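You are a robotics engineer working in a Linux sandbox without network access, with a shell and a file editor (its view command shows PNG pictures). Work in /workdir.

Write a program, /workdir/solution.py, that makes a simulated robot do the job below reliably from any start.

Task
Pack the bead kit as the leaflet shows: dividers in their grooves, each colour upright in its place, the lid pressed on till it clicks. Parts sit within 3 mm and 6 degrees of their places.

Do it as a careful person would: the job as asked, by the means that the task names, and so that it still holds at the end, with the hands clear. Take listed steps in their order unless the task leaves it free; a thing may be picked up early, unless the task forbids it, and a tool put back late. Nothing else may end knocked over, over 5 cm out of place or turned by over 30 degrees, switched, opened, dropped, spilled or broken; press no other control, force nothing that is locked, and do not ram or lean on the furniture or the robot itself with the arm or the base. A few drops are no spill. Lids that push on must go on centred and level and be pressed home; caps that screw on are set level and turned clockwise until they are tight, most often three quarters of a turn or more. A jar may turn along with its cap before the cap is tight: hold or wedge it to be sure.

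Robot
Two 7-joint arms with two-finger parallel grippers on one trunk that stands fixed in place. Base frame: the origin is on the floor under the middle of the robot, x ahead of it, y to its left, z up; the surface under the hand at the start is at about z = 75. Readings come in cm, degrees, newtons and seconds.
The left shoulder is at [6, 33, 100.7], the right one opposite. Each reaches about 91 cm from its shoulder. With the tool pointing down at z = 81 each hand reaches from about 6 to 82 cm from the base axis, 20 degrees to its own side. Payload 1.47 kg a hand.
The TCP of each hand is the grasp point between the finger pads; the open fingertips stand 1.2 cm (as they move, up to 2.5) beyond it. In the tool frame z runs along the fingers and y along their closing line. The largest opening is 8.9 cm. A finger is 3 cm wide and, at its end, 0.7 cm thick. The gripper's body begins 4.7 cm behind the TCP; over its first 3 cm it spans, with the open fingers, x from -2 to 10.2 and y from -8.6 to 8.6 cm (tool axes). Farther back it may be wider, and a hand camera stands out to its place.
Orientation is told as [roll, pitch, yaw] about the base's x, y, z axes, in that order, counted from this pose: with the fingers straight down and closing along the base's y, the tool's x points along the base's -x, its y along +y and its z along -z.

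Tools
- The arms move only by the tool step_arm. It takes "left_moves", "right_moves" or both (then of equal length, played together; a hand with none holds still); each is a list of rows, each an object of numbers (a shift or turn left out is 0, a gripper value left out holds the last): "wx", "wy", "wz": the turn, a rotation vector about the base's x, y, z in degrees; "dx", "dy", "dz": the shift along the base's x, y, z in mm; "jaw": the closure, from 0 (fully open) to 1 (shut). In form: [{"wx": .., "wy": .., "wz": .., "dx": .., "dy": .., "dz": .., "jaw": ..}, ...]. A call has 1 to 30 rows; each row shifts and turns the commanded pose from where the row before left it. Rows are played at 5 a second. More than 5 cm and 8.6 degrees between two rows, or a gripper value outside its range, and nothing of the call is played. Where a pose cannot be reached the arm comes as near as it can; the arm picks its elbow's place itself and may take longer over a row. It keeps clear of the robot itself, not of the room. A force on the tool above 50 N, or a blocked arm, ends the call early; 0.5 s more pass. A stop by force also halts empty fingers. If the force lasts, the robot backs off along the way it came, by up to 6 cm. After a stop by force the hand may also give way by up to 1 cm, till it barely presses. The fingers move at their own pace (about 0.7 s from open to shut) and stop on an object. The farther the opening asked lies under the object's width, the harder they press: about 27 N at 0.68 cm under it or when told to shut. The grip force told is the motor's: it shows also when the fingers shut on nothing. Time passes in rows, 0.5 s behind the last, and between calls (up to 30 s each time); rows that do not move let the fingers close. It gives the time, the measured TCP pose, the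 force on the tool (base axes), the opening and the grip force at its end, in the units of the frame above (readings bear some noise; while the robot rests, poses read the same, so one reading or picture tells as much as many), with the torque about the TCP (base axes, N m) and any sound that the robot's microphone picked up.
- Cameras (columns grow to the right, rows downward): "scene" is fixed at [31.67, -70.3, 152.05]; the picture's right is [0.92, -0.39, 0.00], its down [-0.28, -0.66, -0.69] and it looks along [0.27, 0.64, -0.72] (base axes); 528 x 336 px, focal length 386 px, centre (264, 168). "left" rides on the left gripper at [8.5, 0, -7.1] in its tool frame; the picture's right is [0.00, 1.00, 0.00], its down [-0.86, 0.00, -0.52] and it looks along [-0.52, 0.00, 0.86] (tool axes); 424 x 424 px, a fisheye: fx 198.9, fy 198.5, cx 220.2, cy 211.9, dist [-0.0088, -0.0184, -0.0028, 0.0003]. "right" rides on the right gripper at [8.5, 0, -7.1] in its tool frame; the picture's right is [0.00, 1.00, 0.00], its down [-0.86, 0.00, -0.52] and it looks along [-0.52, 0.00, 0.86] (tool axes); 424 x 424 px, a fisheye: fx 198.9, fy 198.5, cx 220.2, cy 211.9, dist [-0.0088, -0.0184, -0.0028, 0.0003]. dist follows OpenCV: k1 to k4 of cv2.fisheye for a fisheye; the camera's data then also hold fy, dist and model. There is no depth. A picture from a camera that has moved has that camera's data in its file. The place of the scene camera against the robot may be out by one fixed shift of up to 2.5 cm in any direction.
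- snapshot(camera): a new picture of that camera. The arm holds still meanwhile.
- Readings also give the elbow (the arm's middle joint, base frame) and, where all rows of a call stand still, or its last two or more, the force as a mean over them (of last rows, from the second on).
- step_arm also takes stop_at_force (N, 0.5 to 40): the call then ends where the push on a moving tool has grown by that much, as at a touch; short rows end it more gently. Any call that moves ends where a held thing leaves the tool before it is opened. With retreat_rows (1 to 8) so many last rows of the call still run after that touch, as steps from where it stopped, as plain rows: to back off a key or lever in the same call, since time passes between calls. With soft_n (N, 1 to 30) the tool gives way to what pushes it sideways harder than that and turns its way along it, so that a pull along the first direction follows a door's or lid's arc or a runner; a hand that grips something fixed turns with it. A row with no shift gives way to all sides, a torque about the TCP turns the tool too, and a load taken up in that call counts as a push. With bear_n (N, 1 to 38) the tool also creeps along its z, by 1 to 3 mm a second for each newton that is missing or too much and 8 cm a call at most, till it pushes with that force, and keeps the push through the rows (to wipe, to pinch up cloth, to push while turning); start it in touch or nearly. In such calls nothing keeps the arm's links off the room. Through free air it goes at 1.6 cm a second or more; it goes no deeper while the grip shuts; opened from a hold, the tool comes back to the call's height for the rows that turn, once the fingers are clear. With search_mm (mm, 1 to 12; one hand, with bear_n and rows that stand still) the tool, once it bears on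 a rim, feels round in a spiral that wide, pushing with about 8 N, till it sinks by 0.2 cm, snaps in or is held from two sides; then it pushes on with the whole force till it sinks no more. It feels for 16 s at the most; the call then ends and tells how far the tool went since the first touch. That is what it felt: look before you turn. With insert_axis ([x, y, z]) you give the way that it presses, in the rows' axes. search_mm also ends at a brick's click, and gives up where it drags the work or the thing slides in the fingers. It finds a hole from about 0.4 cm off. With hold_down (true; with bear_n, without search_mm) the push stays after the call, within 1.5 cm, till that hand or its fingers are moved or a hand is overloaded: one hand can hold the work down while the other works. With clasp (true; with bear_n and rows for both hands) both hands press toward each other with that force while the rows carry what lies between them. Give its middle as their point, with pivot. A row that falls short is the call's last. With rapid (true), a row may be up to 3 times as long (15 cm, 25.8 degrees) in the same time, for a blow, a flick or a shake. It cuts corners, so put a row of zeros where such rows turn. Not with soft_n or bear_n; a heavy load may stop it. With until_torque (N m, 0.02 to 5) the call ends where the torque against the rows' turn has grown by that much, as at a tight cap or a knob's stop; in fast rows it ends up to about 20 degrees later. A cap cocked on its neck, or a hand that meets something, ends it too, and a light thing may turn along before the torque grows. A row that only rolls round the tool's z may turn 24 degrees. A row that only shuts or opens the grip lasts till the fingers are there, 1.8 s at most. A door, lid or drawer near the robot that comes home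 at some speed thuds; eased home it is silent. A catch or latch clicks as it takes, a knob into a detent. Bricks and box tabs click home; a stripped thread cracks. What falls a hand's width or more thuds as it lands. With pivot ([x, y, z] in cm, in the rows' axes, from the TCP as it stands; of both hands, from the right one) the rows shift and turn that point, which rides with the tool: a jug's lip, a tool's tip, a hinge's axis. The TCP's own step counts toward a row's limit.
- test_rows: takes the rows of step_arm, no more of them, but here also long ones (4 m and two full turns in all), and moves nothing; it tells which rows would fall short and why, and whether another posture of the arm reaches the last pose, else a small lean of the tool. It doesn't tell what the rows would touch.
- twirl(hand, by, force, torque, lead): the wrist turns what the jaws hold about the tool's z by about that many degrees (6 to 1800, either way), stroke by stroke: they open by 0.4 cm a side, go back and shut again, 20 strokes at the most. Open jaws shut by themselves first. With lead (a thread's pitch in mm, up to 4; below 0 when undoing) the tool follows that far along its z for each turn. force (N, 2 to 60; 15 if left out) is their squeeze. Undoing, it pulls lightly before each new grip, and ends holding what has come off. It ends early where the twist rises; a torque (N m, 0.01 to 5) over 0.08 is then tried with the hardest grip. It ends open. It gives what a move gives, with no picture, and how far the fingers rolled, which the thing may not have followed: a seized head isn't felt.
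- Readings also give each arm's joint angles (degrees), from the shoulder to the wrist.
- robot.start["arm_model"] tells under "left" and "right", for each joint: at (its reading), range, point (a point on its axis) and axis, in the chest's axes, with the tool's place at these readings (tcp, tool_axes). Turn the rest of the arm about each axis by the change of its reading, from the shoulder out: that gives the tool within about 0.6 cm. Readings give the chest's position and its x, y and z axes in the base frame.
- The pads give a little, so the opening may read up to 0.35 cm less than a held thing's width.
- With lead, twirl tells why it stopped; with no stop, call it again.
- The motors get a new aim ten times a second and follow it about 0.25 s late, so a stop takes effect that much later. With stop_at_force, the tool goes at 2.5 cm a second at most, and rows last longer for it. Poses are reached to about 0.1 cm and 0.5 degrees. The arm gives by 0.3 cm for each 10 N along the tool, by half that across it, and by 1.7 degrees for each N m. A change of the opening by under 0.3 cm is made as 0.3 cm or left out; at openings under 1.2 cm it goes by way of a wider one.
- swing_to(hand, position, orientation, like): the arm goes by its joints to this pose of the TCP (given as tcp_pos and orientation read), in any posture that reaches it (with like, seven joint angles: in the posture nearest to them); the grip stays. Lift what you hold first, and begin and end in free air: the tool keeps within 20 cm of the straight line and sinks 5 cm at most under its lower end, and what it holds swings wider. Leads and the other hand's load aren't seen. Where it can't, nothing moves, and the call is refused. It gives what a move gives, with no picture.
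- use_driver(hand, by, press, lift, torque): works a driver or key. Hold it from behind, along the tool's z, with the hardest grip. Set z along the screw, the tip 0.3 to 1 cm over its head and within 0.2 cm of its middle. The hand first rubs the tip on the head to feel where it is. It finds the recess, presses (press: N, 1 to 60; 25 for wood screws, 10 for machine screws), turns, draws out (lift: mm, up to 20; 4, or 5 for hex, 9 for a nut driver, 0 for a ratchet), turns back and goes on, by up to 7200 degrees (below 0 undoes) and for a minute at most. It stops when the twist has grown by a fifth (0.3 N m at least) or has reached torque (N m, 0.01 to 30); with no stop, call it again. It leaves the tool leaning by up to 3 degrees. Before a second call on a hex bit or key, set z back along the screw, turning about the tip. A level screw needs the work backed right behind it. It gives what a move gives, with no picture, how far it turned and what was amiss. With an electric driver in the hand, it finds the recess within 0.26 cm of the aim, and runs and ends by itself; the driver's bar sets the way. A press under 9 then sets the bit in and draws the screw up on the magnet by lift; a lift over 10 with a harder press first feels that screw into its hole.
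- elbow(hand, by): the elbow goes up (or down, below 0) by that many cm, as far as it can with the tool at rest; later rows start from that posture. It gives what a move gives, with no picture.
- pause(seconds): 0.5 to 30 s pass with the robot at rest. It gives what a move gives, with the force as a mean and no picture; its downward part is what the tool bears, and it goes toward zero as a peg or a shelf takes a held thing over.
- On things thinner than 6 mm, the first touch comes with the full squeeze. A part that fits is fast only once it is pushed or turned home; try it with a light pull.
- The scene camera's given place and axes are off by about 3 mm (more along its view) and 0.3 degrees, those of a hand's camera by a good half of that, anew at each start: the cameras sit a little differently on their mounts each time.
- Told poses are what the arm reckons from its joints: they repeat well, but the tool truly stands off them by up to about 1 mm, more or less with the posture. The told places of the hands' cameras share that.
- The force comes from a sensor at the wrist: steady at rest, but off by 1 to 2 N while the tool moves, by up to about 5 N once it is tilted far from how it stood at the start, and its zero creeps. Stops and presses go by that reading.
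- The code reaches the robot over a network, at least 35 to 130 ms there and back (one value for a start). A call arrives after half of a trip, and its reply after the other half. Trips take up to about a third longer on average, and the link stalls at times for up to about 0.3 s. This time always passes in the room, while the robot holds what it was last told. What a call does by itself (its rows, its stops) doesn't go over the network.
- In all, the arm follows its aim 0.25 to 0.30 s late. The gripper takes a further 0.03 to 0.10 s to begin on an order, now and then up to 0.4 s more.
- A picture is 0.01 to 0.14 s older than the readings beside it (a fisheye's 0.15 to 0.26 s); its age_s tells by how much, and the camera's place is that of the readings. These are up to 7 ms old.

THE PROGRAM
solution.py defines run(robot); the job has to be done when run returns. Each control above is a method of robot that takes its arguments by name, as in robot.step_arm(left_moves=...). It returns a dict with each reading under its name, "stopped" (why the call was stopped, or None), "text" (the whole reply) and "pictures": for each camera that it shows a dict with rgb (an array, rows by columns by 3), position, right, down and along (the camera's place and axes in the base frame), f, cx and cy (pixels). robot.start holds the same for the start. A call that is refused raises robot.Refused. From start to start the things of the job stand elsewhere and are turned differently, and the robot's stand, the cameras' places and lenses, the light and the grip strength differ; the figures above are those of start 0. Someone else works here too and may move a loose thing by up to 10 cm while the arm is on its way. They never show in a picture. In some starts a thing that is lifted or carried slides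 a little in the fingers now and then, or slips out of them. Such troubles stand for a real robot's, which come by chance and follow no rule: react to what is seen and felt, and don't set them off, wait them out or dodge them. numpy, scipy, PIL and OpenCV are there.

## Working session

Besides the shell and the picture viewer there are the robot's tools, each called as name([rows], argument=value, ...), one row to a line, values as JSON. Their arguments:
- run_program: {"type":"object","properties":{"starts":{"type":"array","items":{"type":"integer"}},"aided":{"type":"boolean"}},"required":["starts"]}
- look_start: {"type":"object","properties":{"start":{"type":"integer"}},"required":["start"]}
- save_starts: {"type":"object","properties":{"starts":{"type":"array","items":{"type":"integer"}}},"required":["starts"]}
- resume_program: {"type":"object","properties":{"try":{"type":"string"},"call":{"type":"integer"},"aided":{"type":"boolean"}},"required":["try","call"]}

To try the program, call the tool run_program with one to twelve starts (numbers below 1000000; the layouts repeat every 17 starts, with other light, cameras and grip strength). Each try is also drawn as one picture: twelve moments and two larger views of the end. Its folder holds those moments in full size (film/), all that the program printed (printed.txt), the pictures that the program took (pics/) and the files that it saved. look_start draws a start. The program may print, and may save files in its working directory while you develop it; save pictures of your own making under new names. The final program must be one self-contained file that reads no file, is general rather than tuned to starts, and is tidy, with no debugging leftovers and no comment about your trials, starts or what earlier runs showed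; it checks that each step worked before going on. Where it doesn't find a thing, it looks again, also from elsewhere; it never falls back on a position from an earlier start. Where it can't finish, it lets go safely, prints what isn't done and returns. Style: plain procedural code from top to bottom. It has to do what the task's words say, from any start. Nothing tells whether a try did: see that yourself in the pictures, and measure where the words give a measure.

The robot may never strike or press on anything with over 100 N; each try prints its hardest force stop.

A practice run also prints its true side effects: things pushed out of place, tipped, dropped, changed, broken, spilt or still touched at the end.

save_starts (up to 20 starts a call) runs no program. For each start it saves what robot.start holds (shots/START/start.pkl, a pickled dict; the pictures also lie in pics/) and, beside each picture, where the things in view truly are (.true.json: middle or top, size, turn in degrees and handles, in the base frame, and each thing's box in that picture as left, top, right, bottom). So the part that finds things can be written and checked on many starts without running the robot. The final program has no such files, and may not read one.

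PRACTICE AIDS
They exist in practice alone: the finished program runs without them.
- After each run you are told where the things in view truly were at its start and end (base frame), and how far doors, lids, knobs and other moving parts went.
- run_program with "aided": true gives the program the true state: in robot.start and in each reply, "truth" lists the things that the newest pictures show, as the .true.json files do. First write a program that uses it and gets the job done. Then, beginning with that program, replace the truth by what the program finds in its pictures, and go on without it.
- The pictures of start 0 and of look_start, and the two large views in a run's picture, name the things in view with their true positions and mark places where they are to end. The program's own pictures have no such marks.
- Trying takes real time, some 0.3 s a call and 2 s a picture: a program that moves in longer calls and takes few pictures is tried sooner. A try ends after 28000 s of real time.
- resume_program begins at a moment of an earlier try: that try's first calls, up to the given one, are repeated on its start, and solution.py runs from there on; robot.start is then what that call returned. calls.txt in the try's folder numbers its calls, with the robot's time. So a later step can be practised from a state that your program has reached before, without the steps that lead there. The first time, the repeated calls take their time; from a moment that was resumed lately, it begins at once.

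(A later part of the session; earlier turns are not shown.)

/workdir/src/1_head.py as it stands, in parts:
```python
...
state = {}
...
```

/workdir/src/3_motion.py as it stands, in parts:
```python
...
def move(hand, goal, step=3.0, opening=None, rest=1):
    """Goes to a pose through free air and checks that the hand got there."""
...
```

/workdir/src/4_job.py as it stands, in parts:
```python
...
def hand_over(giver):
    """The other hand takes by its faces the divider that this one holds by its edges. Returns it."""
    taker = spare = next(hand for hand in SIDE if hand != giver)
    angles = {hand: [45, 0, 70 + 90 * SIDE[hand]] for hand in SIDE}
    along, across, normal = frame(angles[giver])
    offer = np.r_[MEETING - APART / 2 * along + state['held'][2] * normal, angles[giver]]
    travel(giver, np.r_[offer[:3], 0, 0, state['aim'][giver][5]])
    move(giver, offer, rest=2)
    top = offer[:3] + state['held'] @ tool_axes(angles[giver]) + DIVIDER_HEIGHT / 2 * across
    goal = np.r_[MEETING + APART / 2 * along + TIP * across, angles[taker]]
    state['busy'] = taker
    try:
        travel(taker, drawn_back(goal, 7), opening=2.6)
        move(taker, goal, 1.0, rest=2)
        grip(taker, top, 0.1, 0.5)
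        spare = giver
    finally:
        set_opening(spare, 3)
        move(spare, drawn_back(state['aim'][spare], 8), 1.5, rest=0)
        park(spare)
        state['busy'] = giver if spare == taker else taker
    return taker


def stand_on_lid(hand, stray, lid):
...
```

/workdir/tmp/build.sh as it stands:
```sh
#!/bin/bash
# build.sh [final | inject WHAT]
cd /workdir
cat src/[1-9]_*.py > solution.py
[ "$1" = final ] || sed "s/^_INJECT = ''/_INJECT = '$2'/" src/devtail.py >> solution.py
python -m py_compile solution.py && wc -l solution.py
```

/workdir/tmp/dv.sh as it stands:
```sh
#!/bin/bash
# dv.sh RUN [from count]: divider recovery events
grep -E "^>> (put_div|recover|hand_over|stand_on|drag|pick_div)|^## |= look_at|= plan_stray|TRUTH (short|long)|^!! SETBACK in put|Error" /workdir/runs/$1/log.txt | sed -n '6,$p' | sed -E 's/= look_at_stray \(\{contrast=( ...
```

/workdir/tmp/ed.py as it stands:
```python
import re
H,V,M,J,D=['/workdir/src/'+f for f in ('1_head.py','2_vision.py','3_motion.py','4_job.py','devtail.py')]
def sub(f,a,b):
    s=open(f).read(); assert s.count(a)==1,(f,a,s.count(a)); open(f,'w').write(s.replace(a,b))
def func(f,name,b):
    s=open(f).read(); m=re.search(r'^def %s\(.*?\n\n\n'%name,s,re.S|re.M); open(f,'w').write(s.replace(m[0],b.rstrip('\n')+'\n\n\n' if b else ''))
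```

resume_program(try="027_start25", call=215, aided=true)

```text
start 25: the program ran to its end; ended at 520 s after 93 calls; force stops 0; side effects: kit short is still touched; picture: runs/033_start25/film.png
truly, at the start (base frame, cm): long divider middle [68.5, 5.0, 77.2], turned -90.0 degrees; short divider middle [62.0, 23.5, 77.2], turned 0.0 degrees; short divider middle [62.0, 27.5, 77.2], turned 0.0 degrees; short divider middle [62.0, 31.5, 77.2], turned 0.0 degrees; short divider middle [62.0, 35.5, 77.2], turned 0.0 degrees; pony bead pack middle [67.4, -30.0, 77.7], turned -136.0 degrees; pony bead pack middle [58.0, 44.8, 76.6], turned 2.0 degrees; pony bead pack middle [63.8, -15.4, 77.7], turned 169.0 degrees; pony bead pack middle [49.7, 44.7, 76.6], turned 177.0 degrees; elastic cord reel middle [48.0, -19.2, 77.7], turned -93.0 degrees; elastic cord reel middle [45.9, 29.4, 77.7], turned -56.0 degrees; pony bead pack middle [35.9, 20.7, 76.6], turned 95.0 degrees; pony bead pack middle [56.5, -14.1, 77.7], turned 171.0 degrees; pony bead pack middle [59.0, -22.3, 77.7], turned -74.0 degrees; pony bead pack middle [67.3, -22.0, 77.7], turned 96.0 degrees; bead kit lid middle [45.8, 5.0, 78.0], turned -90.0 degrees
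truly, at the end (base frame, cm): long divider middle [59.0, 4.8, 77.6], turned -90.0 degrees; short divider middle [59.0, 12.2, 77.6], turned 0.0 degrees; short divider middle [59.0, 7.3, 77.6], turned 0.0 degrees; short divider middle [59.0, 2.4, 77.6], turned 0.0 degrees; short divider middle [59.0, -2.5, 77.6], turned 0.0 degrees; pony bead pack middle [67.4, -30.1, 77.7], turned -136.0 degrees; pony bead pack middle [63.8, -15.5, 77.7], turned 169.0 degrees; pony bead pack middle [49.7, 44.7, 76.6], turned 177.0 degrees; elastic cord reel middle [48.0, -19.3, 77.7], turned -93.0 degrees; elastic cord reel middle [45.9, 29.3, 77.7], turned -56.0 degrees; pony bead pack middle [35.9, 20.7, 76.6], turned 95.0 degrees; pony bead pack middle [56.5, -14.2, 77.7], turned 171.0 degrees; pony bead pack middle [59.0, -22.4, 77.7], turned -74.0 degrees; pony bead pack middle [67.3, -22.1, 77.7], turned 96.0 degrees; bead kit lid middle [45.8, 4.9, 78.0], turned -90.0 degrees; bead kit case middle [58.9, 4.9, 78.0], turned -90.0 degrees
elbow 34.2 time 520 pics 20
```

```bash
cd /workdir; sed -n '/plan_stray_grip/,/>> press_div/p' runs/033_start25/log.txt | cut -c1-170 | sed 's/, /,/g'
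```

```text
  = plan_stray_grip ({contrast=0.77 lying=True pose=[ 61.78  30.93  77.13  -0.    -0.   179.84] length=9.70},3.00) -> (left,[ 64.38  30.92  78.62  -0.    -0.   179.84])
   427 l [64.51,31.08,85.03] [-0.1,0.1,179.8] F [-0.1,0.1,-0.1] op 2.94 ey 33.3 j3 4.8 j7 3.6   
   428 l [64.52,31.08,82.59] [-0.1,0.1,179.7] F [0.0,0.2,0.1] op 2.94 ey 33.3 j3 4.6 j7 3.7   
   430 l [64.42,30.9,81.19] [-0.1,0.1,179.7] F [0.2,-0.1,0.1] op 2.94 ey 33.19 j3 4.6 j7 4.0   
   431 l [64.34,31.01,80.83] [0.4,0.0,-179.8] F [0.0,0.4,0.0] op 2.94 ey 33.3 j3 4.7 j7 3.9   
   432 l [64.34,30.84,80.4] [-0.1,0.1,179.7] F [0.1,0.2,-0.2] op 2.94 ey 33.21 j3 4.5 j7 4.0   
   434 l [64.38,30.85,78.7] [0.0,0.2,179.7] F [0.9,-0.7,1.2] op 2.94 ey 33.2 j3 4.4 j7 4.1   
   435 l [64.41,31.31,78.73] [-0.3,0.1,-180.0] F [-0.6,4.6,3.5] op 2.01 ey 33.3 j3 4.1 j7 4.2   
   437 l [64.35,30.86,86.97] [-0.2,-0.1,179.7] F [0.1,0.0,0.0] op 2.01 ey 33.11 j3 4.7 j7 3.7   
>> hand_over (left)
   441 l [52.83,0.24,97.33] [-0.2,-0.1,179.7] F [-0.1,0.2,-0.4] op 2.01 ey 26.0 j3 14.8 j7 38.3   
   443 l [52.85,0.25,97.25] [44.9,0.0,159.9] F [0.5,0.2,-0.1] op 2.01 ey 30.99 j3 23.0 j7 -18.2   
   447 r [45.25,-5.31,102.63] [45.0,0.0,-20.1] F [-0.5,1.7,-0.4] op 2.6 ey -32.52 j3 14.8 j7 -175.3   
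   449 r [46.96,-0.7,97.69] [45.0,0.0,-20.1] F [-0.8,2.0,-0.5] op 2.6 ey -34.31 j3 -37.9 j7 -175.5   
   451 r [46.89,-0.74,97.65] [44.8,-0.2,-19.8] F [-1.1,0.5,0.0] op 0.25 ey -34.38 j3 -37.7 j7 -175.3   
   453 l [52.87,0.27,97.59] [44.9,-0.8,159.2] F [-0.2,0.2,0.0] op 2.94 ey 30.99 j3 22.9 j7 -17.3   
   455 l [54.8,5.62,103.01] [44.9,0.0,160.0] F [0.0,0.2,-0.3] op 2.94 ey 32.4 j3 20.7 j7 -16.9   
   459 l [58.03,35.03,94.03] [-0.2,-0.2,59.8] F [0.1,-0.1,-0.1] op 2.94 ey 35.09 j3 19.4 j7 -119.3   
>> stand_on_lid (right,{contrast=0.77 lying=True pose=[ 61.78  30.93  77.13  -0.    -0.   179.84] length=9.70},[45.81  5.12 77.62  0.  ])
   460 r [46.93,-7.93,97.74] [45.0,0.0,-20.0] F [-0.7,2.2,-0.7] op 0.25 ey -39.09 j3 -39.6 j7 -176.0   
   461 r [46.99,-7.98,97.78] [45.0,0.0,-20.0] F [-0.9,2.1,0.2] op 0.25 ey -40.59 j3 -46.5 j7 -172.4 swing_to  
   462 r [47.01,-7.99,97.8] [45.0,0.0,-20.1] F [-0.9,2.0,0.3] op 0.25 ey -40.59 j3 -46.4 j7 -172.4 pause  
   466 r [43.08,12.7,85.06] [0.1,0.0,-0.1] F [-0.1,0.9,-0.5] op 0.25 ey -13.79 j3 -34.6 j7 -143.0   
   467 r [43.09,12.63,82.3] [0.1,0.0,-0.2] F [-0.1,0.4,-0.1] op 0.25 ey -13.11 j3 -32.8 j7 -143.8   
   469 r [43.15,12.68,80.89] [0.0,0.0,-0.1] F [-0.5,0.3,0.1] op 0.25 ey -12.41 j3 -33.2 j7 -144.9  TOUCH 
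   471 r [43.02,12.75,80.78] [0.1,0.0,-0.1] F [-0.2,0.4,-0.4] op 1.8 ey -12.41 j3 -33.1 j7 -144.8   
   472 r [43.04,12.68,85.98] [0.1,0.0,-0.1] F [-0.2,0.5,-0.9] op 1.8 ey -14.21 j3 -34.3 j7 -142.5   
>> pick_divider ([45.81 12.62 79.62 90.  ],9.70,[58.81 -2.44 78.6  90.37])
  = plan_divider ([45.81 12.62 79.62],180.00,[58.81 -2.44 78.6 ]) -> (left,0.00,0,0.00) 
   473 r [43.07,12.65,87.94] [0.1,0.0,-0.1] F [0.0,0.8,-1.0] op 1.8 ey -14.8 j3 -34.6 j7 -141.6   
   478 r [57.85,-34.9,93.85] [-0.1,0.2,-59.9] F [0.1,0.5,-0.9] op 1.8 ey -25.5 j3 -62.2 j7 -137.1   
   481 l [45.82,12.57,85.01] [-0.2,-0.1,0.0] F [-0.2,0.3,0.1] op 1.77 ey 31.01 j3 34.5 j7 -148.9   
   482 l [45.82,12.6,84.58] [-0.2,-0.1,0.1] F [-0.1,0.3,-0.2] op 1.77 ey 31.0 j3 34.3 j7 -148.5   
  snap 17 left
     TRUTH short divider [45.8,12.7,78.7] 0.0 0
  = fit_outline  -> ([45.85 12.66 79.62 89.79],0.90) 
   484 l [45.82,12.72,83.36] [-0.2,-0.1,-0.4] F [0.0,0.1,0.2] op 1.77 ey 31.1 j3 33.9 j7 -148.0   
   484 l [45.94,12.65,83.05] [0.2,0.1,-0.3] F [-0.1,0.1,0.0] op 1.77 ey 31.11 j3 33.7 j7 -147.0   
   486 l [45.79,12.59,82.62] [0.2,0.1,-0.3] F [0.0,0.5,0.0] op 1.77 ey 31.11 j3 33.5 j7 -146.6   
   487 l [45.76,12.62,81.16] [0.2,0.1,-0.3] F [-0.3,0.3,-0.2] op 1.77 ey 31.19 j3 32.8 j7 -145.0   
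   488 l [45.76,12.62,81.17] [0.2,0.1,-0.3] F [-0.1,0.1,-0.1] op 0.25 ey 31.19 j3 32.8 j7 -145.0   
   490 l [45.76,12.68,85.04] [0.2,0.1,-0.3] F [-0.1,0.2,-0.1] op 0.25 ey 31.0 j3 34.5 j7 -149.0   
   493 l [58.64,-2.47,85.02] [0.0,-0.2,0.2] F [-0.1,0.2,0.3] op 0.25 ey 25.2 j3 28.9 j7 -133.7   
  snap 18 left
     TRUTH short divider [58.7,-2.5,82.6] 0.0 0
  = fit_outline  -> ([58.85  4.89 79.8   0.11],1.00) 
  = fit_outline  -> ([58.97 -2.46 78.6   0.11],1.00) 
>> feel_in (left,[58.84 -2.46 80.15  0.    0.    0.11],3.60,1.50)
   494 l [58.93,-2.41,84.5] [0.2,0.2,0.2] F [-0.1,0.3,0.0] op 0.25 ey 25.08 j3 28.6 j7 -134.0   
   495 l [58.77,-2.5,84.1] [0.0,-0.2,0.2] F [-0.1,0.3,-0.3] op 0.25 ey 25.09 j3 28.6 j7 -133.6   
   496 l [58.82,-2.45,83.67] [0.2,0.2,0.2] F [-0.3,0.2,0.2] op 0.25 ey 25.0 j3 28.5 j7 -133.8   
   499 l [58.94,-2.44,81.06] [0.1,0.2,0.2] F [-0.3,0.2,0.6] op 0.25 ey 24.8 j3 27.7 j7 -133.2  TOUCH 
   501 l [58.95,-2.43,81.11] [0.2,0.2,0.2] F [-0.1,0.5,1.5] op 1.49 ey 24.8 j3 27.7 j7 -133.2   
>> press_divider (4)
```

View /workdir/runs/033_start25/film.png

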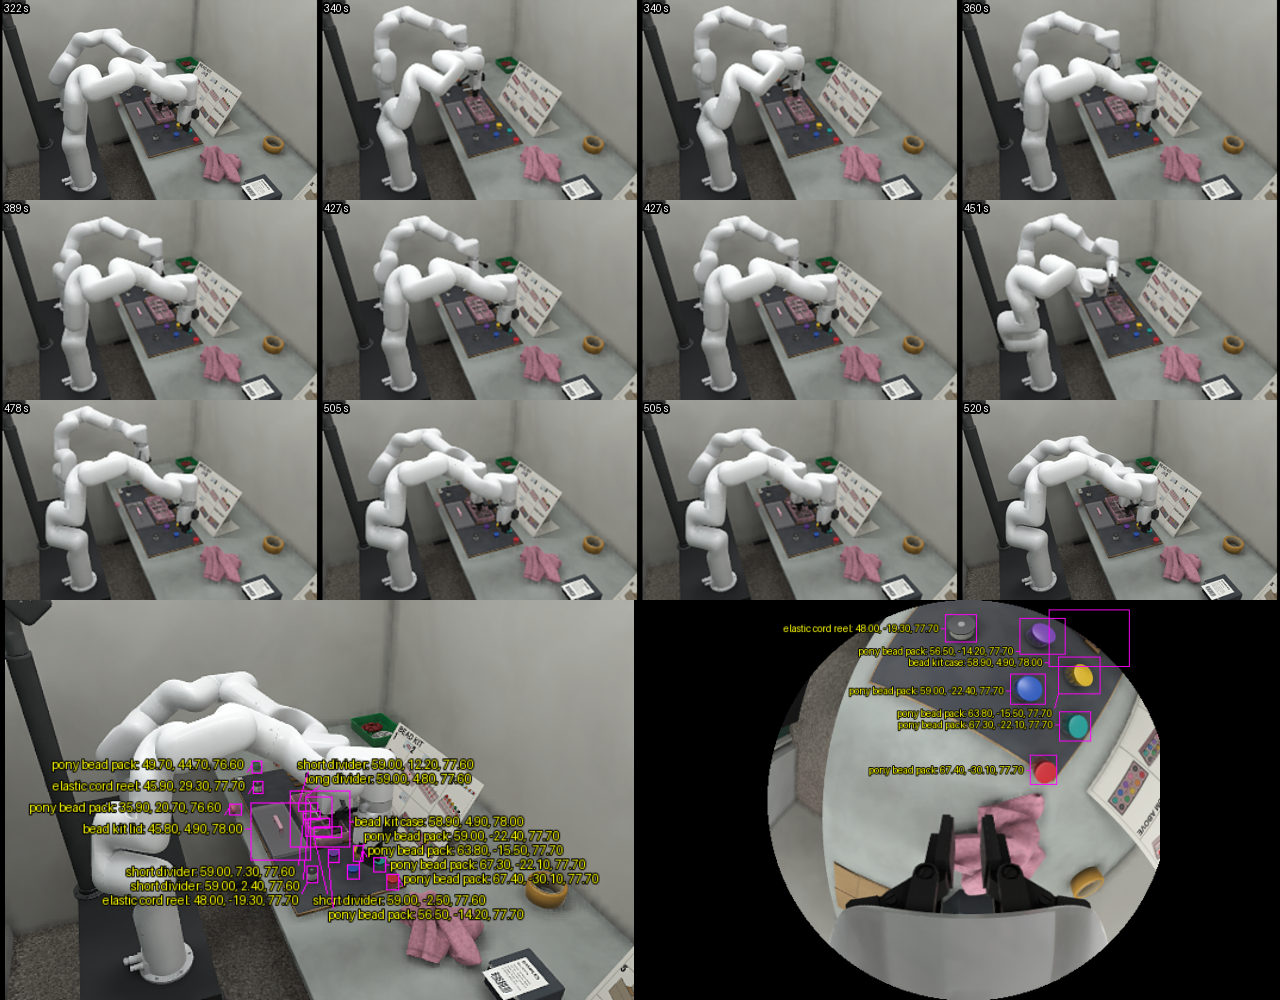

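```bash
cd /workdir; python - <<'X'
exec(open('/workdir/tmp/ed.py').read())
sub(J,'''        state['busy'] = giver if spare == taker else taker
    return taker
''','''        state['busy'] = giver if spare == taker else taker
    move(taker, np.r_[goal[:3], 0, 0, goal[5]], rest=0)
    return taker
''')
X
tmp/build.sh inject dividerlong
```

```text
1553 solution.py
```

run_program(starts=[50,51,52,54,55,56], aided=true)

```text
start 50: the program ran to its end; ended at 1029 s after 518 calls; force stops 0; side effects: none; picture: runs/034_start50/film.png
truly, at the start (base frame, cm): long divider middle [63.5, 0.0, 77.2], turned -90.0 degrees; short divider middle [57.0, 18.5, 77.2], turned 0.0 degrees; short divider middle [57.0, 22.5, 77.2], turned 0.0 degrees; short divider middle [57.0, 26.5, 77.2], turned 0.0 degrees; short divider middle [57.0, 30.5, 77.2], turned 0.0 degrees; pony bead pack middle [60.5, -35.5, 77.7], turned 127.0 degrees; pony bead pack middle [42.1, 34.7, 77.7], turned 60.0 degrees; pony bead pack middle [46.4, -19.3, 77.7], turned -177.0 degrees; pony bead pack middle [38.8, 23.7, 77.7], turned -68.0 degrees; elastic cord reel middle [44.5, -35.6, 77.7], turned 79.0 degrees; elastic cord reel middle [35.9, 18.1, 77.7], turned 93.0 degrees; pony bead pack middle [36.5, 29.8, 77.7], turned 81.0 degrees; pony bead pack middle [37.2, -19.8, 77.7], turned -51.0 degrees; pony bead pack middle [45.4, -28.8, 77.7], turned -137.0 degrees; pony bead pack middle [70.2, -24.7, 76.6], turned 83.0 degrees; bead kit lid middle [40.8, 0.0, 78.0], turned -90.0 degrees
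truly, at the end (base frame, cm): long divider middle [53.6, 0.1, 78.1], turned -88.0 degrees; short divider middle [40.8, 7.7, 78.7], turned -1.0 degrees; short divider middle [57.0, 22.5, 77.2], turned 0.0 degrees; short divider middle [57.0, 26.5, 77.2], turned 0.0 degrees; short divider middle [57.0, 30.5, 77.2], turned 0.0 degrees; pony bead pack middle [60.5, -35.5, 77.7], turned 127.0 degrees; pony bead pack middle [42.1, 34.7, 77.7], turned 60.0 degrees; pony bead pack middle [46.4, -19.3, 77.7], turned -177.0 degrees; pony bead pack middle [38.8, 23.7, 77.7], turned -68.0 degrees; elastic cord reel middle [44.5, -35.6, 77.7], turned 79.0 degrees; elastic cord reel middle [35.9, 18.1, 77.7], turned 93.0 degrees; pony bead pack middle [36.5, 29.8, 77.7], turned 81.0 degrees; pony bead pack middle [37.2, -19.8, 77.7], turned -51.0 degrees; pony bead pack middle [45.4, -28.8, 77.7], turned -137.0 degrees; pony bead pack middle [70.2, -24.7, 76.6], turned 83.0 degrees; bead kit lid middle [40.8, 0.0, 78.0], turned -90.0 degrees
long divider: injected drop.
short divider 1: it slipped out of the fingers.
short divider 1: the divider stands too high.
short divider 1: the divider stands too high.
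short divider 1: the divider does not go into its grooves.
short divider 1: the box is not where it was.
short divider 1: the box is not where it was.
Not done: short divider 1, short divider 2, short divider 3, short divider 4, cell 1 (red), cell 2 (orange), cell 3 (yellow), cell 4 (green), cell 5 (reel), cell 6 (reel), cell 7 (pink), cell 8 (purple), cell 9 (blue), cell 10 (teal), check of cell 10, check of cell 5, check of cell 4, check of cell 9, check of cell 8, check of cell 3, check of cell 2, check of cell 7, check of cell 6, check of cell 1, lid
elbow 34.7 time 1029 pics 116

start 51: the program ran to its end; ended at 1006 s after 472 calls; force stops 0; side effects: none; picture: runs/034_start51/film.png
truly, at the start (base frame, cm): long divider middle [73.5, -10.0, 77.2], turned -90.0 degrees; short divider middle [67.0, 8.5, 77.2], turned 0.0 degrees; short divider middle [67.0, 12.5, 77.2], turned 0.0 degrees; short divider middle [67.0, 16.5, 77.2], turned 0.0 degrees; short divider middle [67.0, 20.5, 77.2], turned 0.0 degrees; pony bead pack middle [50.7, -33.2, 77.7], turned 13.0 degrees; pony bead pack middle [56.4, 25.3, 77.7], turned 141.0 degrees; pony bead pack middle [73.8, -25.7, 77.7], turned 146.0 degrees; pony bead pack middle [64.9, 27.6, 76.5], turned 128.0 degrees; elastic cord reel middle [52.5, -40.6, 77.7], turned 134.0 degrees; elastic cord reel middle [56.1, 13.7, 77.7], turned -167.0 degrees; pony bead pack middle [45.9, 20.1, 77.7], turned -163.0 degrees; pony bead pack middle [48.9, -26.4, 77.7], turned -17.0 degrees; pony bead pack middle [59.4, -32.9, 77.7], turned -128.0 degrees; pony bead pack middle [71.2, -33.1, 77.7], turned -84.0 degrees; bead kit lid middle [50.8, -10.0, 78.0], turned -90.0 degrees
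truly, at the end (base frame, cm): long divider middle [67.6, -9.0, 76.7], turned -90.0 degrees; short divider middle [67.9, 9.4, 77.2], turned 0.0 degrees; short divider middle [67.8, 13.4, 77.2], turned 0.0 degrees; short divider middle [67.8, 17.4, 77.2], turned 0.0 degrees; short divider middle [67.8, 21.4, 77.2], turned 0.0 degrees; pony bead pack middle [51.8, -32.4, 77.7], turned 13.0 degrees; pony bead pack middle [57.3, 26.2, 77.7], turned 141.0 degrees; pony bead pack middle [74.8, -24.7, 77.7], turned 146.0 degrees; pony bead pack middle [64.8, 29.1, 76.5], turned 124.0 degrees; elastic cord reel middle [53.6, -39.7, 77.7], turned 134.0 degrees; elastic cord reel middle [57.0, 14.6, 77.7], turned -167.0 degrees; pony bead pack middle [46.8, 20.9, 77.7], turned -162.0 degrees; pony bead pack middle [49.9, -25.5, 77.7], turned -17.0 degrees; pony bead pack middle [60.5, -32.0, 77.7], turned -128.0 degrees; pony bead pack middle [72.2, -32.2, 77.7], turned -84.0 degrees; bead kit lid middle [51.8, -9.1, 78.0], turned -90.0 degrees
long divider: injected drop.
long divider: there is no room to grip the stray divider.
long divider: there is no room to grip the stray divider.
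long divider: there is no room to grip the stray divider.
long divider: there is no room to grip the stray divider.
long divider: there is no room to grip the stray divider.
Not done: long divider, short divider 1, short divider 2, short divider 3, short divider 4, cell 1 (red), cell 2 (orange), cell 3 (yellow), cell 4 (green), cell 5 (reel), cell 6 (reel), cell 7 (pink), cell 8 (purple), cell 9 (blue), cell 10 (teal), check of cell 10, check of cell 5, check of cell 4, check of cell 9, check of cell 8, check of cell 3, check of cell 2, check of cell 7, check of cell 6, check of cell 1, lid
elbow 43.9 time 1006 pics 153

start 52: the program ran to its end; ended at 1082 s after 470 calls; force stops 0; side effects: none; picture: runs/034_start52/film.png
truly, at the start (base frame, cm): long divider middle [63.5, -10.0, 77.2], turned -90.0 degrees; short divider middle [57.0, 8.5, 77.2], turned 0.0 degrees; short divider middle [57.0, 12.5, 77.2], turned 0.0 degrees; short divider middle [57.0, 16.5, 77.2], turned 0.0 degrees; short divider middle [57.0, 20.5, 77.2], turned 0.0 degrees; pony bead pack middle [40.1, -35.3, 77.7], turned -19.0 degrees; pony bead pack middle [34.7, 8.1, 77.7], turned -96.0 degrees; pony bead pack middle [48.8, -30.1, 77.7], turned 10.0 degrees; pony bead pack middle [55.1, 29.3, 76.6], turned -179.0 degrees; elastic cord reel middle [45.0, -41.3, 77.7], turned -145.0 degrees; elastic cord reel middle [48.6, 16.4, 77.7], turned -162.0 degrees; pony bead pack middle [42.8, 21.9, 77.7], turned 164.0 degrees; pony bead pack middle [40.2, -28.0, 77.7], turned 63.0 degrees; pony bead pack middle [63.4, -44.4, 77.7], turned 20.0 degrees; pony bead pack middle [66.3, -32.6, 77.7], turned -58.0 degrees; bead kit lid middle [40.8, -10.0, 78.0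], turned -90.0 degrees
truly, at the end (base frame, cm): long divider middle [57.4, -9.5, 78.1], turned -93.0 degrees; short divider middle [57.9, 0.8, 79.0], turned -11.0 degrees; short divider middle [61.2, 12.8, 77.2], turned -3.0 degrees; short divider middle [61.4, 16.8, 77.2], turned -3.0 degrees; short divider middle [61.7, 20.7, 77.2], turned -3.0 degrees; pony bead pack middle [41.6, -34.0, 77.7], turned -23.0 degrees; pony bead pack middle [31.9, 8.4, 76.6], turned -89.0 degrees; pony bead pack middle [50.6, -29.3, 77.7], turned 7.0 degrees; pony bead pack middle [55.1, 29.3, 76.6], turned -179.0 degrees; elastic cord reel middle [46.1, -40.3, 77.7], turned -148.0 degrees; elastic cord reel middle [53.0, 17.1, 77.7], turned -165.0 degrees; pony bead pack middle [47.5, 22.9, 77.7], turned 161.0 degrees; pony bead pack middle [42.1, -26.7, 77.7], turned 59.0 degrees; pony bead pack middle [64.3, -44.5, 77.7], turned 16.0 degrees; pony bead pack middle [67.9, -32.8, 77.7], turned -61.0 degrees; bead kit lid middle [43.8, -8.8, 78.0], turned -93.0 degrees
long divider: injected drop.
short divider 1: injected drop.
short divider 1: the fingers missed it.
short divider 1: there is no room to grip the stray divider.
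short divider 1: there is no room to grip the stray divider.
short divider 1: the stray divider is not where it was drawn.
short divider 1: the stray divider is not where it was drawn.
Not done: short divider 1, short divider 2, short divider 3, short divider 4, cell 1 (red), cell 2 (orange), cell 3 (yellow), cell 4 (green), cell 5 (reel), cell 6 (reel), cell 7 (pink), cell 8 (purple), cell 9 (blue), cell 10 (teal), check of cell 10, check of cell 5, check of cell 4, check of cell 9, check of cell 8, check of cell 3, check of cell 2, check of cell 7, check of cell 6, check of cell 1, lid
elbow 44.3 time 1082 pics 145

start 54: the program ran to its end; ended at 1224 s after 557 calls; force stops 0; side effects: none; picture: runs/034_start54/film.png
truly, at the start (base frame, cm): long divider middle [68.5, -5.0, 77.2], turned -90.0 degrees; short divider middle [62.0, 13.5, 77.2], turned 0.0 degrees; short divider middle [62.0, 17.5, 77.2], turned 0.0 degrees; short divider middle [62.0, 21.5, 77.2], turned 0.0 degrees; short divider middle [62.0, 25.5, 77.2], turned 0.0 degrees; pony bead pack middle [66.8, -36.2, 77.7], turned 179.0 degrees; pony bead pack middle [47.3, 27.0, 77.7], turned 19.0 degrees; pony bead pack middle [68.6, -24.0, 77.7], turned 93.0 degrees; pony bead pack middle [45.2, 14.5, 77.7], turned -58.0 degrees; elastic cord reel middle [50.1, -36.6, 77.7], turned 146.0 degrees; elastic cord reel middle [66.4, 33.4, 76.5], turned -115.0 degrees; pony bead pack middle [54.4, 34.7, 76.6], turned 173.0 degrees; pony bead pack middle [62.5, -24.7, 77.7], turned 97.0 degrees; pony bead pack middle [43.0, -30.6, 77.7], turned 36.0 degrees; pony bead pack middle [75.0, -32.4, 76.5], turned -104.0 degrees; bead kit lid middle [45.8, -5.0, 78.0],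 turned -90.0 degrees
truly, at the end (base frame, cm): long divider middle [58.9, -5.0, 77.6], turned -90.0 degrees; short divider middle [56.7, 9.4, 76.3], turned 0.0 degrees; short divider middle [62.0, 17.5, 77.2], turned 0.0 degrees; short divider middle [62.0, 21.5, 77.2], turned 0.0 degrees; short divider middle [62.0, 25.5, 77.2], turned 0.0 degrees; pony bead pack middle [66.8, -36.2, 77.7], turned 179.0 degrees; pony bead pack middle [47.3, 27.0, 77.7], turned 19.0 degrees; pony bead pack middle [68.6, -24.0, 77.7], turned 93.0 degrees; pony bead pack middle [45.2, 14.5, 77.7], turned -58.0 degrees; elastic cord reel middle [50.1, -36.6, 77.7], turned 146.0 degrees; elastic cord reel middle [66.4, 33.4, 76.5], turned -115.0 degrees; pony bead pack middle [54.4, 34.7, 76.6], turned 173.0 degrees; pony bead pack middle [62.5, -24.7, 77.7], turned 97.0 degrees; pony bead pack middle [43.0, -30.6, 77.7], turned 36.0 degrees; pony bead pack middle [75.0, -32.4, 76.5], turned -104.0 degrees; bead kit lid middle [45.8, -5.0, 78.0], turned -90.0 degrees
long divider: injected drop.
short divider 1: injected drop.
short divider 1: the stray divider is not where it was drawn.
short divider 1: there is no room to grip the stray divider.
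short divider 1: there is no room to grip the stray divider.
short divider 1: there is no room to grip the stray divider.
short divider 1: there is no room to grip the stray divider.
Not done: short divider 1, short divider 2, short divider 3, short divider 4, cell 1 (red), cell 2 (orange), cell 3 (yellow), cell 4 (green), cell 5 (reel), cell 6 (reel), cell 7 (pink), cell 8 (purple), cell 9 (blue), cell 10 (teal), check of cell 10, check of cell 5, check of cell 4, check of cell 9, check of cell 8, check of cell 3, check of cell 2, check of cell 7, check of cell 6, check of cell 1, lid
elbow 39.9 time 1224 pics 169

start 55: the program ran to its end; ended at 1770 s after 797 calls; force stops 0; side effects: none; picture: runs/034_start55/film.png
truly, at the start (base frame, cm): long divider middle [58.5, -10.0, 77.2], turned -90.0 degrees; short divider middle [52.0, 8.5, 77.2], turned 0.0 degrees; short divider middle [52.0, 12.5, 77.2], turned 0.0 degrees; short divider middle [52.0, 16.5, 77.2], turned 0.0 degrees; short divider middle [52.0, 20.5, 77.2], turned 0.0 degrees; pony bead pack middle [32.6, -35.7, 77.7], turned -39.0 degrees; pony bead pack middle [47.0, 28.2, 76.5], turned -28.0 degrees; pony bead pack middle [56.3, -27.0, 77.7], turned -80.0 degrees; pony bead pack middle [43.1, 8.8, 77.7], turned 150.0 degrees; elastic cord reel middle [37.5, -41.8, 77.7], turned 15.0 degrees; elastic cord reel middle [64.8, 22.8, 76.6], turned 92.0 degrees; pony bead pack middle [36.0, 13.5, 77.7], turned 28.0 degrees; pony bead pack middle [48.0, -29.2, 77.7], turned -32.0 degrees; pony bead pack middle [40.1, -50.1, 76.6], turned -4.0 degrees; pony bead pack middle [64.1, -39.2, 76.5], turned 45.0 degrees; bead kit lid middle [35.8, -10.0, 78.0], turned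 -90.0 degrees
truly, at the end (base frame, cm): long divider middle [48.9, -10.0, 77.6], turned -90.0 degrees; short divider middle [48.9, -2.6, 77.6], turned 0.0 degrees; short divider middle [48.9, -7.5, 77.6], turned 0.0 degrees; short divider middle [50.1, -8.9, 78.5], turned -49.0 degrees; short divider middle [52.0, 20.5, 77.2], turned 0.0 degrees; pony bead pack middle [32.6, -35.7, 77.7], turned -39.0 degrees; pony bead pack middle [47.0, 28.2, 76.5], turned -28.0 degrees; pony bead pack middle [56.3, -27.0, 77.7], turned -80.0 degrees; pony bead pack middle [43.1, 8.8, 77.7], turned 150.0 degrees; elastic cord reel middle [37.5, -41.8, 77.7], turned 15.0 degrees; elastic cord reel middle [64.8, 22.8, 76.6], turned 92.0 degrees; pony bead pack middle [36.0, 13.5, 77.7], turned 28.0 degrees; pony bead pack middle [48.0, -29.2, 77.7], turned -32.0 degrees; pony bead pack middle [40.1, -50.1, 76.6], turned -4.0 degrees; pony bead pack middle [64.1, -39.2, 76.5], turned 45.0 degrees; bead kit lid middle [35.9, -9.8, 78.0], turned -90.0 degrees
long divider: injected drop.
long divider: the fingers missed it.
long divider: the fingers missed it.
long divider: the divider does not go into its grooves.
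short divider 1: injected drop.
short divider 2: injected drop.
short divider 3: injected drop.
short divider 3: the fingers missed it.
short divider 3: the fingers missed it.
short divider 3: the fingers missed it.
short divider 3: the fingers missed it.
short divider 3: the fingers missed it.
Not done: short divider 3, short divider 4, cell 1 (red), cell 2 (orange), cell 3 (yellow), cell 4 (green), cell 5 (reel), cell 6 (reel), cell 7 (pink), cell 8 (purple), cell 9 (blue), cell 10 (teal), check of cell 10, check of cell 5, check of cell 4, check of cell 9, check of cell 8, check of cell 3, check of cell 2, check of cell 7, check of cell 6, check of cell 1, lid
elbow 46.5 time 1770 pics 204

start 56: the program ran to its end; ended at 852 s after 368 calls; force stops 0; side effects: none; picture: runs/034_start56/film.png
truly, at the start (base frame, cm): long divider middle [68.5, 10.0, 77.2], turned -90.0 degrees; short divider middle [62.0, 28.5, 77.2], turned 0.0 degrees; short divider middle [62.0, 32.5, 77.2], turned 0.0 degrees; short divider middle [62.0, 36.5, 77.2], turned 0.0 degrees; short divider middle [62.0, 40.5, 77.2], turned 0.0 degrees; pony bead pack middle [39.8, -9.3, 77.7], turned 61.0 degrees; pony bead pack middle [40.8, 26.4, 77.7], turned -139.0 degrees; pony bead pack middle [59.3, -6.4, 77.7], turned 155.0 degrees; pony bead pack middle [70.6, 43.2, 77.7], turned 104.0 degrees; elastic cord reel middle [73.2, -20.9, 77.0], turned 116.0 degrees; elastic cord reel middle [43.1, 32.8, 77.7], turned -32.0 degrees; pony bead pack middle [51.0, 48.0, 76.5], turned 117.0 degrees; pony bead pack middle [46.5, -7.2, 77.7], turned 134.0 degrees; pony bead pack middle [46.7, -22.4, 77.7], turned 165.0 degrees; pony bead pack middle [69.1, -14.4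, 77.7], turned 38.0 degrees; bead kit lid middle [45.8, 10.0, 78.0], turned -90.0 degrees
truly, at the end (base frame, cm): long divider middle [60.2, 9.9, 77.6], turned -95.0 degrees; short divider middle [57.1, 11.1, 76.7], turned -79.0 degrees; short divider middle [62.0, 32.5, 77.2], turned 0.0 degrees; short divider middle [62.0, 36.5, 77.2], turned 0.0 degrees; short divider middle [62.0, 40.5, 77.2], turned 0.0 degrees; pony bead pack middle [39.8, -9.3, 77.7], turned 61.0 degrees; pony bead pack middle [40.8, 26.4, 77.7], turned -139.0 degrees; pony bead pack middle [59.3, -6.4, 77.7], turned 155.0 degrees; elastic cord reel middle [73.3, -20.9, 77.0], turned 117.0 degrees; elastic cord reel middle [43.1, 32.8, 77.7], turned -32.0 degrees; pony bead pack middle [51.0, 48.0, 76.5], turned 117.0 degrees; pony bead pack middle [46.5, -7.2, 77.7], turned 134.0 degrees; pony bead pack middle [46.7, -22.4, 77.7], turned 165.0 degrees; pony bead pack middle [69.1, -14.4, 77.7], turned 38.0 degrees; bead kit lid middle [45.8, 10.0, 78.0], turned -90.0 degrees; pink t-shirt middle [72.5, -43.8, 77.6], its own corners (two of the hem, then the upper outer ends) [[67.0, -46.1, 75.6], [69.6, -41.4, 75.2], [73.4, -47.1, 75.1], [72.4, -29.2, 75.7]], the middle of its top edge [76.5, -39.9, 75.2], 20% lying open
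long divider: injected drop.
short divider 1: injected drop.
short divider 1: the fingers missed it.
short divider 1: the fingers missed it.
short divider 1: the fingers missed it.
short divider 1: the fingers missed it.
short divider 1: the fingers missed it.
Not done: short divider 1, short divider 2, short divider 3, short divider 4, cell 1 (red), cell 2 (orange), cell 3 (yellow), cell 4 (green), cell 5 (reel), cell 6 (reel), cell 7 (pink), cell 8 (purple), cell 9 (blue), cell 10 (teal), check of cell 10, check of cell 5, check of cell 4, check of cell 9, check of cell 8, check of cell 3, check of cell 2, check of cell 7, check of cell 6, check of cell 1, lid
elbow 52.3 time 852 pics 112
```

```bash
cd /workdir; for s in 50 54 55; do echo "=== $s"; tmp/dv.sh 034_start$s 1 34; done
```

```text
=== 50
>> put_divider (0) PICK
## DROP at [ 2.11 0.08 85.01]
!! SETBACK in put_divider injected drop
>> put_divider (0) | [56.2,0.0,77.6] -90.0 0
 look 0.25 {contrast=0.40 lying=False pose=[ 56.17 0.36 78.45 0. -0. -90.3 ]} 
 plan (left,[56.17 0.36 79.94 0. 0. 89.7 ])  STAND PICK | [44.1,-0.4,78.7] -90.0 0 | [53.9,0.0,82.6] -90.0 0
>> put_divider (1) | [53.7,0.1,77.6] -89.0 0 PICK
!! SETBACK in put_divider it slipped out of the fingers
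>> put_divider (1) PICK | [53.8,7.4,82.6] 0.0 0
!! SETBACK in put_divider the divider stands too high
>> put_divider (1) | [54.1,7.4,78.6] 0.0 4
 look 0.25 {contrast=0.57 lying=False pose=[53.98 7.47 79.58 -0. -0. 0.07]} 
 plan (left,[53.98 7.47 81.07 -0. -0. 0.07])  STAND PICK | [40.7,7.4,78.7] 0.0 0
!! SETBACK in put_divider the divider stands too high
>> put_divider (1) | [54.1,7.4,78.6] 0.0 1
 look 0.25 {contrast=0.58 lying=False pose=[54.07 7.46 79.58 0. 0. -0.17]} 
 plan (left,[54.07 7.46 81.07 0. 0. -0.17])  STAND PICK | [53.9,7.5,82.5] -1.0 0
!! SETBACK in put_divider the divider does not go into its grooves
>> put_divider (1) | [53.6,0.1,78.1] -88.0 2
 look 0.30 {contrast=0.43 lying=False pose=[40.56 7.47 79.67 0. 0. -0.53]} 
 plan (left,[40.56 7.47 81.16 0. 0. -0.53])  STAND PICK | [40.9,-7.4,78.7] 0.0 0
!! SETBACK in put_divider the box is not where it was
>> put_divider (1)
 look 0.27 {contrast=0.44 lying=False pose=[40.93 -7.5 79.64 0. 0. 0.58]} 
 plan (right,[40.93 -7.5 81.13 0. 0. 0.58])  STAND PICK | [40.8,7.7,78.7] 0.0 1
!! SETBACK in put_divider the box is not where it was
=== 54
>> put_divider (0) PICK
## DROP at [ 2.11 -0.06 84.99]
!! SETBACK in put_divider injected drop
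>> put_divider (0) | [60.6,-5.0,77.6] -90.0 0
 look 0.23 {contrast=0.48 lying=False pose=[ 60.36 -5.35 78.66 0. -0. -90.24]} 
 plan (right,[ 60.36 -5.35 80.15 0. -0. -90.24])  STAND PICK | [48.9,-4.8,78.7] -90.0 0 | [58.7,-4.9,82.6] -90.0 0
>> put_divider (1) | [58.9,-5.0,77.6] -90.0 0 PICK
## DROP at [ 1.65 13.23 85.02]
!! SETBACK in put_divider injected drop
>> put_divider (1) | [60.4,9.2,76.8] 0.0 118
 look 0.39 {contrast=0.59 lying=True pose=[ 60.35 9.24 77.01 -30.31 0. -0.19]} 
 plan None  DRAG | [60.3,9.5,76.3] 0.0 90
 look 0.59 {contrast=0.36 lying=True pose=[ 58.39 9.55 76.61 0. -0. 179.35]} 
 plan None  DRAG | [65.2,9.5,76.3] 0.0 90
 look 0.36 {contrast=0.68 lying=True pose=[ 65.2 9.53 76.49 -0. -0. 359.15]} 
 plan None  DRAG | [59.6,9.5,76.3] -1.0 90
 look 0.68 {contrast=0.59 lying=True pose=[ 59.51 9.53 76.6 -14. -0. 359.3 ]} 
 plan None  DRAG
 look 0.59 {contrast=0.28 lying=True pose=[ 55.72 9.53 76.55 -0. 0. 359.18]} 
!! SETBACK in put_divider the stray divider is not where it was drawn
>> put_divider (1)
 look 0.36 {contrast=0.58 lying=True pose=[ 59.5 9.52 76.56 -13.43 0. -0.74]} 
 plan None  DRAG | [55.0,9.4,76.3] 0.0 90
 look 0.58 {contrast=0.62 lying=True pose=[54.94 9.42 76.48 -0. -0. 0.09]} 
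 plan None  DRAG | [59.8,9.4,76.3] 0.0 90
 look 0.62 {contrast=0.55 lying=True pose=[59.7 9.45 76.5 -0. -0. -0.15]} 
 plan None  DRAG | [54.6,9.4,76.3] 0.0 90
 look 0.55 {contrast=0.62 lying=True pose=[54.58 9.44 76.51 -0. 0. 0.63]} 
 plan None  DRAG | [59.0,9.4,76.3] 0.0 90
 look 0.62 {contrast=0.56 lying=True pose=[58.95 9.48 76.49 -0. 0. -0.34]} 
!! SETBACK in put_divider there is no room to grip the stray divider
>> put_divider (1)
 look 0.36 {contrast=0.57 lying=True pose=[ 58.95 9.51 76.53 -13.64 0. -0.45]} 
 plan None  DRAG | [63.6,9.4,76.3] 0.0 90
 look 0.57 {contrast=0.64 lying=True pose=[63.55 9.43 76.52 -0. -0. -0.96]} 
=== 55
>> put_divider (0) PICK
## DROP at [ 7.89 0.02 85.02]
!! SETBACK in put_divider injected drop
>> put_divider (0) | [56.9,-10.1,77.2] -90.0 0
 look 0.26 {contrast=0.58 lying=False pose=[ 56.9 -9.98 77.89 -0. -0. -90.29]} 
 plan None  DRAG | [56.9,-9.8,77.2] -90.0 0
 look 0.58 {contrast=0.42 lying=False pose=[ 56.89 -3.34 77.91 0. 0. -89.96]} 
 plan (left,[56.89 4.01 79.4 0. -0. 90.04]) 
!! SETBACK in put_divider the fingers missed it
>> put_divider (0)
 look 0.27 {contrast=0.58 lying=False pose=[ 56.9 -9.8 77.83 0. -0. -90.25]} 
 plan None  DRAG | [56.8,-9.6,77.2] -90.0 0
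 look 0.58 {contrast=0.40 lying=False pose=[ 56.9 -3.3 77.9 -0. 0. -90.13]} 
 plan (left,[56.91 4.05 79.39 -0. -0. 89.87]) 
!! SETBACK in put_divider the fingers missed it
>> put_divider (0)
 look 0.28 {contrast=0.61 lying=False pose=[ 56.88 -9.52 77.87 0. -0. -90.37]} 
 plan None  DRAG | [56.9,-8.9,77.2] -90.0 0
 look 0.61 {contrast=0.45 lying=False pose=[ 56.91 -3.95 77.94 0. -0. -90.45]} 
 plan (left,[56.98 4.45 79.43 0. 0. 89.55])  STAND PICK | [39.0,-14.9,78.7] -90.0 0 | [48.9,-15.1,82.5] -90.0 0
!! SETBACK in put_divider the divider does not go into its grooves
>> put_divider (0) | [39.1,-15.1,78.7] -90.0 0
 look 0.35 {contrast=0.48 lying=False pose=[ 39.13 -15.07 79.44 0. 0. -90.44]} 
 plan (right,[ 39.13 -15.07 80.93 0. 0. -90.44])  STAND PICK | [39.0,-9.8,78.7] -90.0 0 | [49.2,-10.0,82.6] -90.0 0
>> put_divider (1) | [49.1,-10.1,77.6] -90.0 0 PICK
## DROP at [ 0.04 7.41 84.83]
!! SETBACK in put_divider injected drop
>> put_divider (1) | [49.1,-4.5,78.7] -3.0 66
 look 0.49 {contrast=0.58 lying=True pose=[ 49.19 -4.44 78.79 21.04 -0. 176.39]} 
 plan (right,[ 51.82 -4.07 80.18 21.04 -0. -183.61])  HAND (right) STAND PICK | [35.8,-2.3,78.7] 0.0 0 | [49.1,-2.7,82.6] 0.0 0
>> put_divider (2) | [48.9,-10.1,77.6] -90.0 0 | [49.0,-2.7,77.6] 0.0 0 PICK
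## DROP at [ 2.48 18.63 84.86]
!! SETBACK in put_divider injected drop
>> put_divider (2) | [51.4,8.5,77.2] 0.0 0
 look 0.23 {contrast=0.22 lying=True pose=[ 30.77 20.69 78.93 -18.98 30.87 83.04]} 
```

```bash
cd /workdir; tmp/dv.sh 034_start55 35 14; echo; tmp/dv.sh 034_start52 1 16; echo; tmp/dv.sh 034_start56 1 10; echo;  tmp/dv.sh 034_start51 1 8; grep -n -B3 -A1 -E "ey (5[89]|6[0-9])\." runs/034_start56/log.txt | cut -c1-150 | head -24; echo; sed -n '/>> stand_on_lid/,/>> put_divider (1)/p' runs/034_start50/log.txt | grep -v "^   [0-9]* . .*   $" | head -24 | cut -c1-160
```

```text
 look 0.23 {contrast=0.22 lying=True pose=[ 30.77 20.69 78.93 -18.98 30.87 83.04]} 
 look 0.20 {contrast=0.28 lying=True pose=[31.8 19.98 76.64 37.52 -0. 90.11]}  PICK | [48.9,-7.5,82.4] 0.0 0
>> put_divider (3) PICK | [48.9,-7.6,77.6] 0.0 0
## DROP at [ 0.52 2.06 85. ]
!! SETBACK in put_divider injected drop
>> put_divider (3) | [49.3,-9.4,79.3] -26.0 93
 look 0.61 {contrast=0.69 lying=True pose=[ 49.32 -9.31 79.38 -0. 7.28 154.29]} 
 plan (right,[ 51.48 -10.34 81.18 -0. 7.28 -205.71]) 
!! SETBACK in put_divider the fingers missed it
>> put_divider (3) | [49.5,-9.7,78.5] -31.0 79
 look 0.44 {contrast=0.53 lying=True pose=[ 49.51 -9.64 78.51 0. -19.87 149.15]} 
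 plan (right,[ 49.91 -9.87 79.93 0. -19.87 -210.85]) 
!! SETBACK in put_divider the fingers missed it
>> put_divider (3) | [49.7,-9.3,78.5] -38.0 78
 look 0.42 {contrast=0.52 lying=True pose=[ 49.7 -9.23 78.41 0. -18.91 142. ]} 

>> put_divider (0) PICK
## DROP at [ 2.53 0.08 85.06]
!! SETBACK in put_divider injected drop
>> put_divider (0) | [56.3,-10.0,77.6] -90.0 0
 look 0.28 {contrast=0.48 lying=False pose=[ 56.14 -9.68 78.59 -0. 0. -89.96]} 
 plan (right,[ 56.14 -9.68 80.08 -0. 0. -89.96])  STAND PICK | [44.0,-10.1,78.7] -90.0 0 | [53.9,-10.2,82.6] -90.0 0
>> put_divider (1) | [53.9,-9.9,77.6] -90.0 0 PICK
## DROP at [ 1.15 11.54 85.08]
!! SETBACK in put_divider injected drop
>> put_divider (1) | [54.3,0.2,78.6] -1.0 90
 look 0.40 {contrast=0.51 lying=True pose=[ 54.16 0.17 78.69 -0. -22.62 178.61]} 
 plan None  DRAG
 look 0.51 {contrast=0.43 lying=True pose=[ 52.77 0.18 79.16 0. 27.76 360.3 ]} 
 plan (left,[48.82 0.16 82.92 0. 27.76 0.3 ]) 
!! SETBACK in put_divider the fingers missed it
>> put_divider (1)
 look 0.41 {contrast=0.52 lying=True pose=[ 54.17 0.2 78.68 -0. -22.69 179.63]} 

>> put_divider (0) PICK
## DROP at [ 2.24 -0.02 84.97]
!! SETBACK in put_divider injected drop
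>> put_divider (0) | [60.9,10.0,77.6] -89.0 0
 look 0.22 {contrast=0.41 lying=False pose=[ 60.85 10.3 78.43 0. -0. -89.5 ]} 
 plan (left,[60.85 10.3 79.92 0. 0. 90.5 ])  STAND PICK | [49.1,9.8,78.7] -90.0 0 | [59.0,10.1,82.5] -90.0 0
>> put_divider (1) | [59.0,10.1,77.6] -90.0 0 PICK
## DROP at [ 0.47 9.21 84.97]
!! SETBACK in put_divider injected drop
>> put_divider (1) | [56.1,16.5,76.7] -79.0 90
 look 0.35 {contrast=0.45 lying=True pose=[ 56.14 16.43 76.7 0. 0. 100.47]} 

>> put_divider (0) PICK
## DROP at [ 4.38 -2.65 85.17]
!! SETBACK in put_divider injected drop
>> put_divider (0) | [66.7,-10.0,76.7] -89.0 90
 look 0.30 {contrast=0.37 lying=True pose=[66.81 -9.86 76.41 0. -0. 90.41]} 
 plan None  DRAG | [66.8,-11.6,76.7] -90.0 90 | [67.2,7.1,77.2] 0.0 0 | [67.2,11.1,77.2] 0.0 0 | [67.3,15.1,77.2] 0.0 0 | [67.3,19.1,77.2] 0.0 0
 look 0.37 {contrast=0.36 lying=True pose=[ 66.84 -14.79 76.46 -0. 0. 269.52]} 
 plan None  DRAG | [66.9,-11.4,76.7] -90.0 90
 look 0.36 {contrast=0.31 lying=True pose=[ 67. -8.34 76.35 0. 0. 448.97]} 

>> stand_on_lid (left, {contrast=0.40 lying=False pose=[ 56.17   0.36  78.45   0.    -0.   -90.3 ] length=24.40}, [40.77 -0.05 77.62  0.  ])
   166 l [44.07, -0.1, 81.0] [0.3, 0.0, 90.1] F [-0.1, 0.3, 0.6] op 0.24 ey 22.4 j3 -7.7 j7 -51.9  TOUCH 
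>> pick_divider ([44.07 -0.05 79.62  0.  ], 24.40, [53.97 -0.04 78.6   0.27])
  = plan_divider ([44.07 -0.05 79.62], 90.00, [53.97 -0.04 78.6 ]) -> (right, -90.00, 0, 0.00) 
  snap 31 right
     TRUTH long divider [44.1, -0.4, 78.7] -90.0 0
  = fit_outline  -> ([43.95 -0.44 79.62 -0.15], 0.89) 
  snap 32 right
     TRUTH long divider [53.9, 0.0, 82.6] -90.0 0
  = fit_outline  -> ([53.88  0.06 79.8  -0.04], 0.97) 
>> feel_in (right, [ 53.88  -0.06  80.03   0.     0.   -90.04], 3.60, 0.90)
   192 r [53.88, -0.03, 81.91] [0.1, 0.2, -89.6] F [0.2, 0.1, 1.0] op 0.24 ey -21.8 j3 -1.0 j7 -56.5  TOUCH 
>> wiggle (right, [ 53.88  -0.06  80.03   0.     0.   -90.04], 0.12)
   198 r [53.88, -0.08, 80.96] [0.0, 0.4, -89.6] F [0.1, -0.7, 1.8] op 0.24 ey -21.69 j3 -0.8 j7 -56.6  TOUCH 
>> wiggle (right, [ 53.88  -0.06  80.03   0.     0.   -90.04], 0.20)
   203 r [53.81, -0.05, 80.93] [0.1, 0.2, -89.5] F [0.6, -0.5, 1.6] op 0.24 ey -21.72 j3 -0.7 j7 -56.4  TOUCH 
>> press_divider (0)
>> feel_in (right, [53.88  9.86 80.76  0.    0.   -0.04], 2.40, 0.55)
   213 r [53.85, 9.91, 83.01] [0.0, 0.3, 0.1] F [0.2, -0.5, 0.9] op 0.0 ey -20.0 j3 17.6 j7 -130.8  TOUCH 
>> wiggle (right, [53.88  9.86 80.76  0.    0.   -0.04], 0.12)
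   219 r [53.89, 9.81, 82.99] [0.0, 0.3, 0.1] F [0.1, 0.0, 1.7] op 0.0 ey -20.02 j3 17.7 j7 -130.8  TOUCH 
>> wiggle (right, [53.88  9.86 80.76  0.    0.   -0.04], 0.20)
   224 r [53.9, 9.82, 82.99] [0.0, 0.3, 0.1] F [0.2, -0.2, 1.7] op 0.0 ey -20.1 j3 17.8 j7 -130.8  TOUCH 
>> wiggle (right, [53.88  9.86 80.76  0.    0.   -0.04], 0.20)
```

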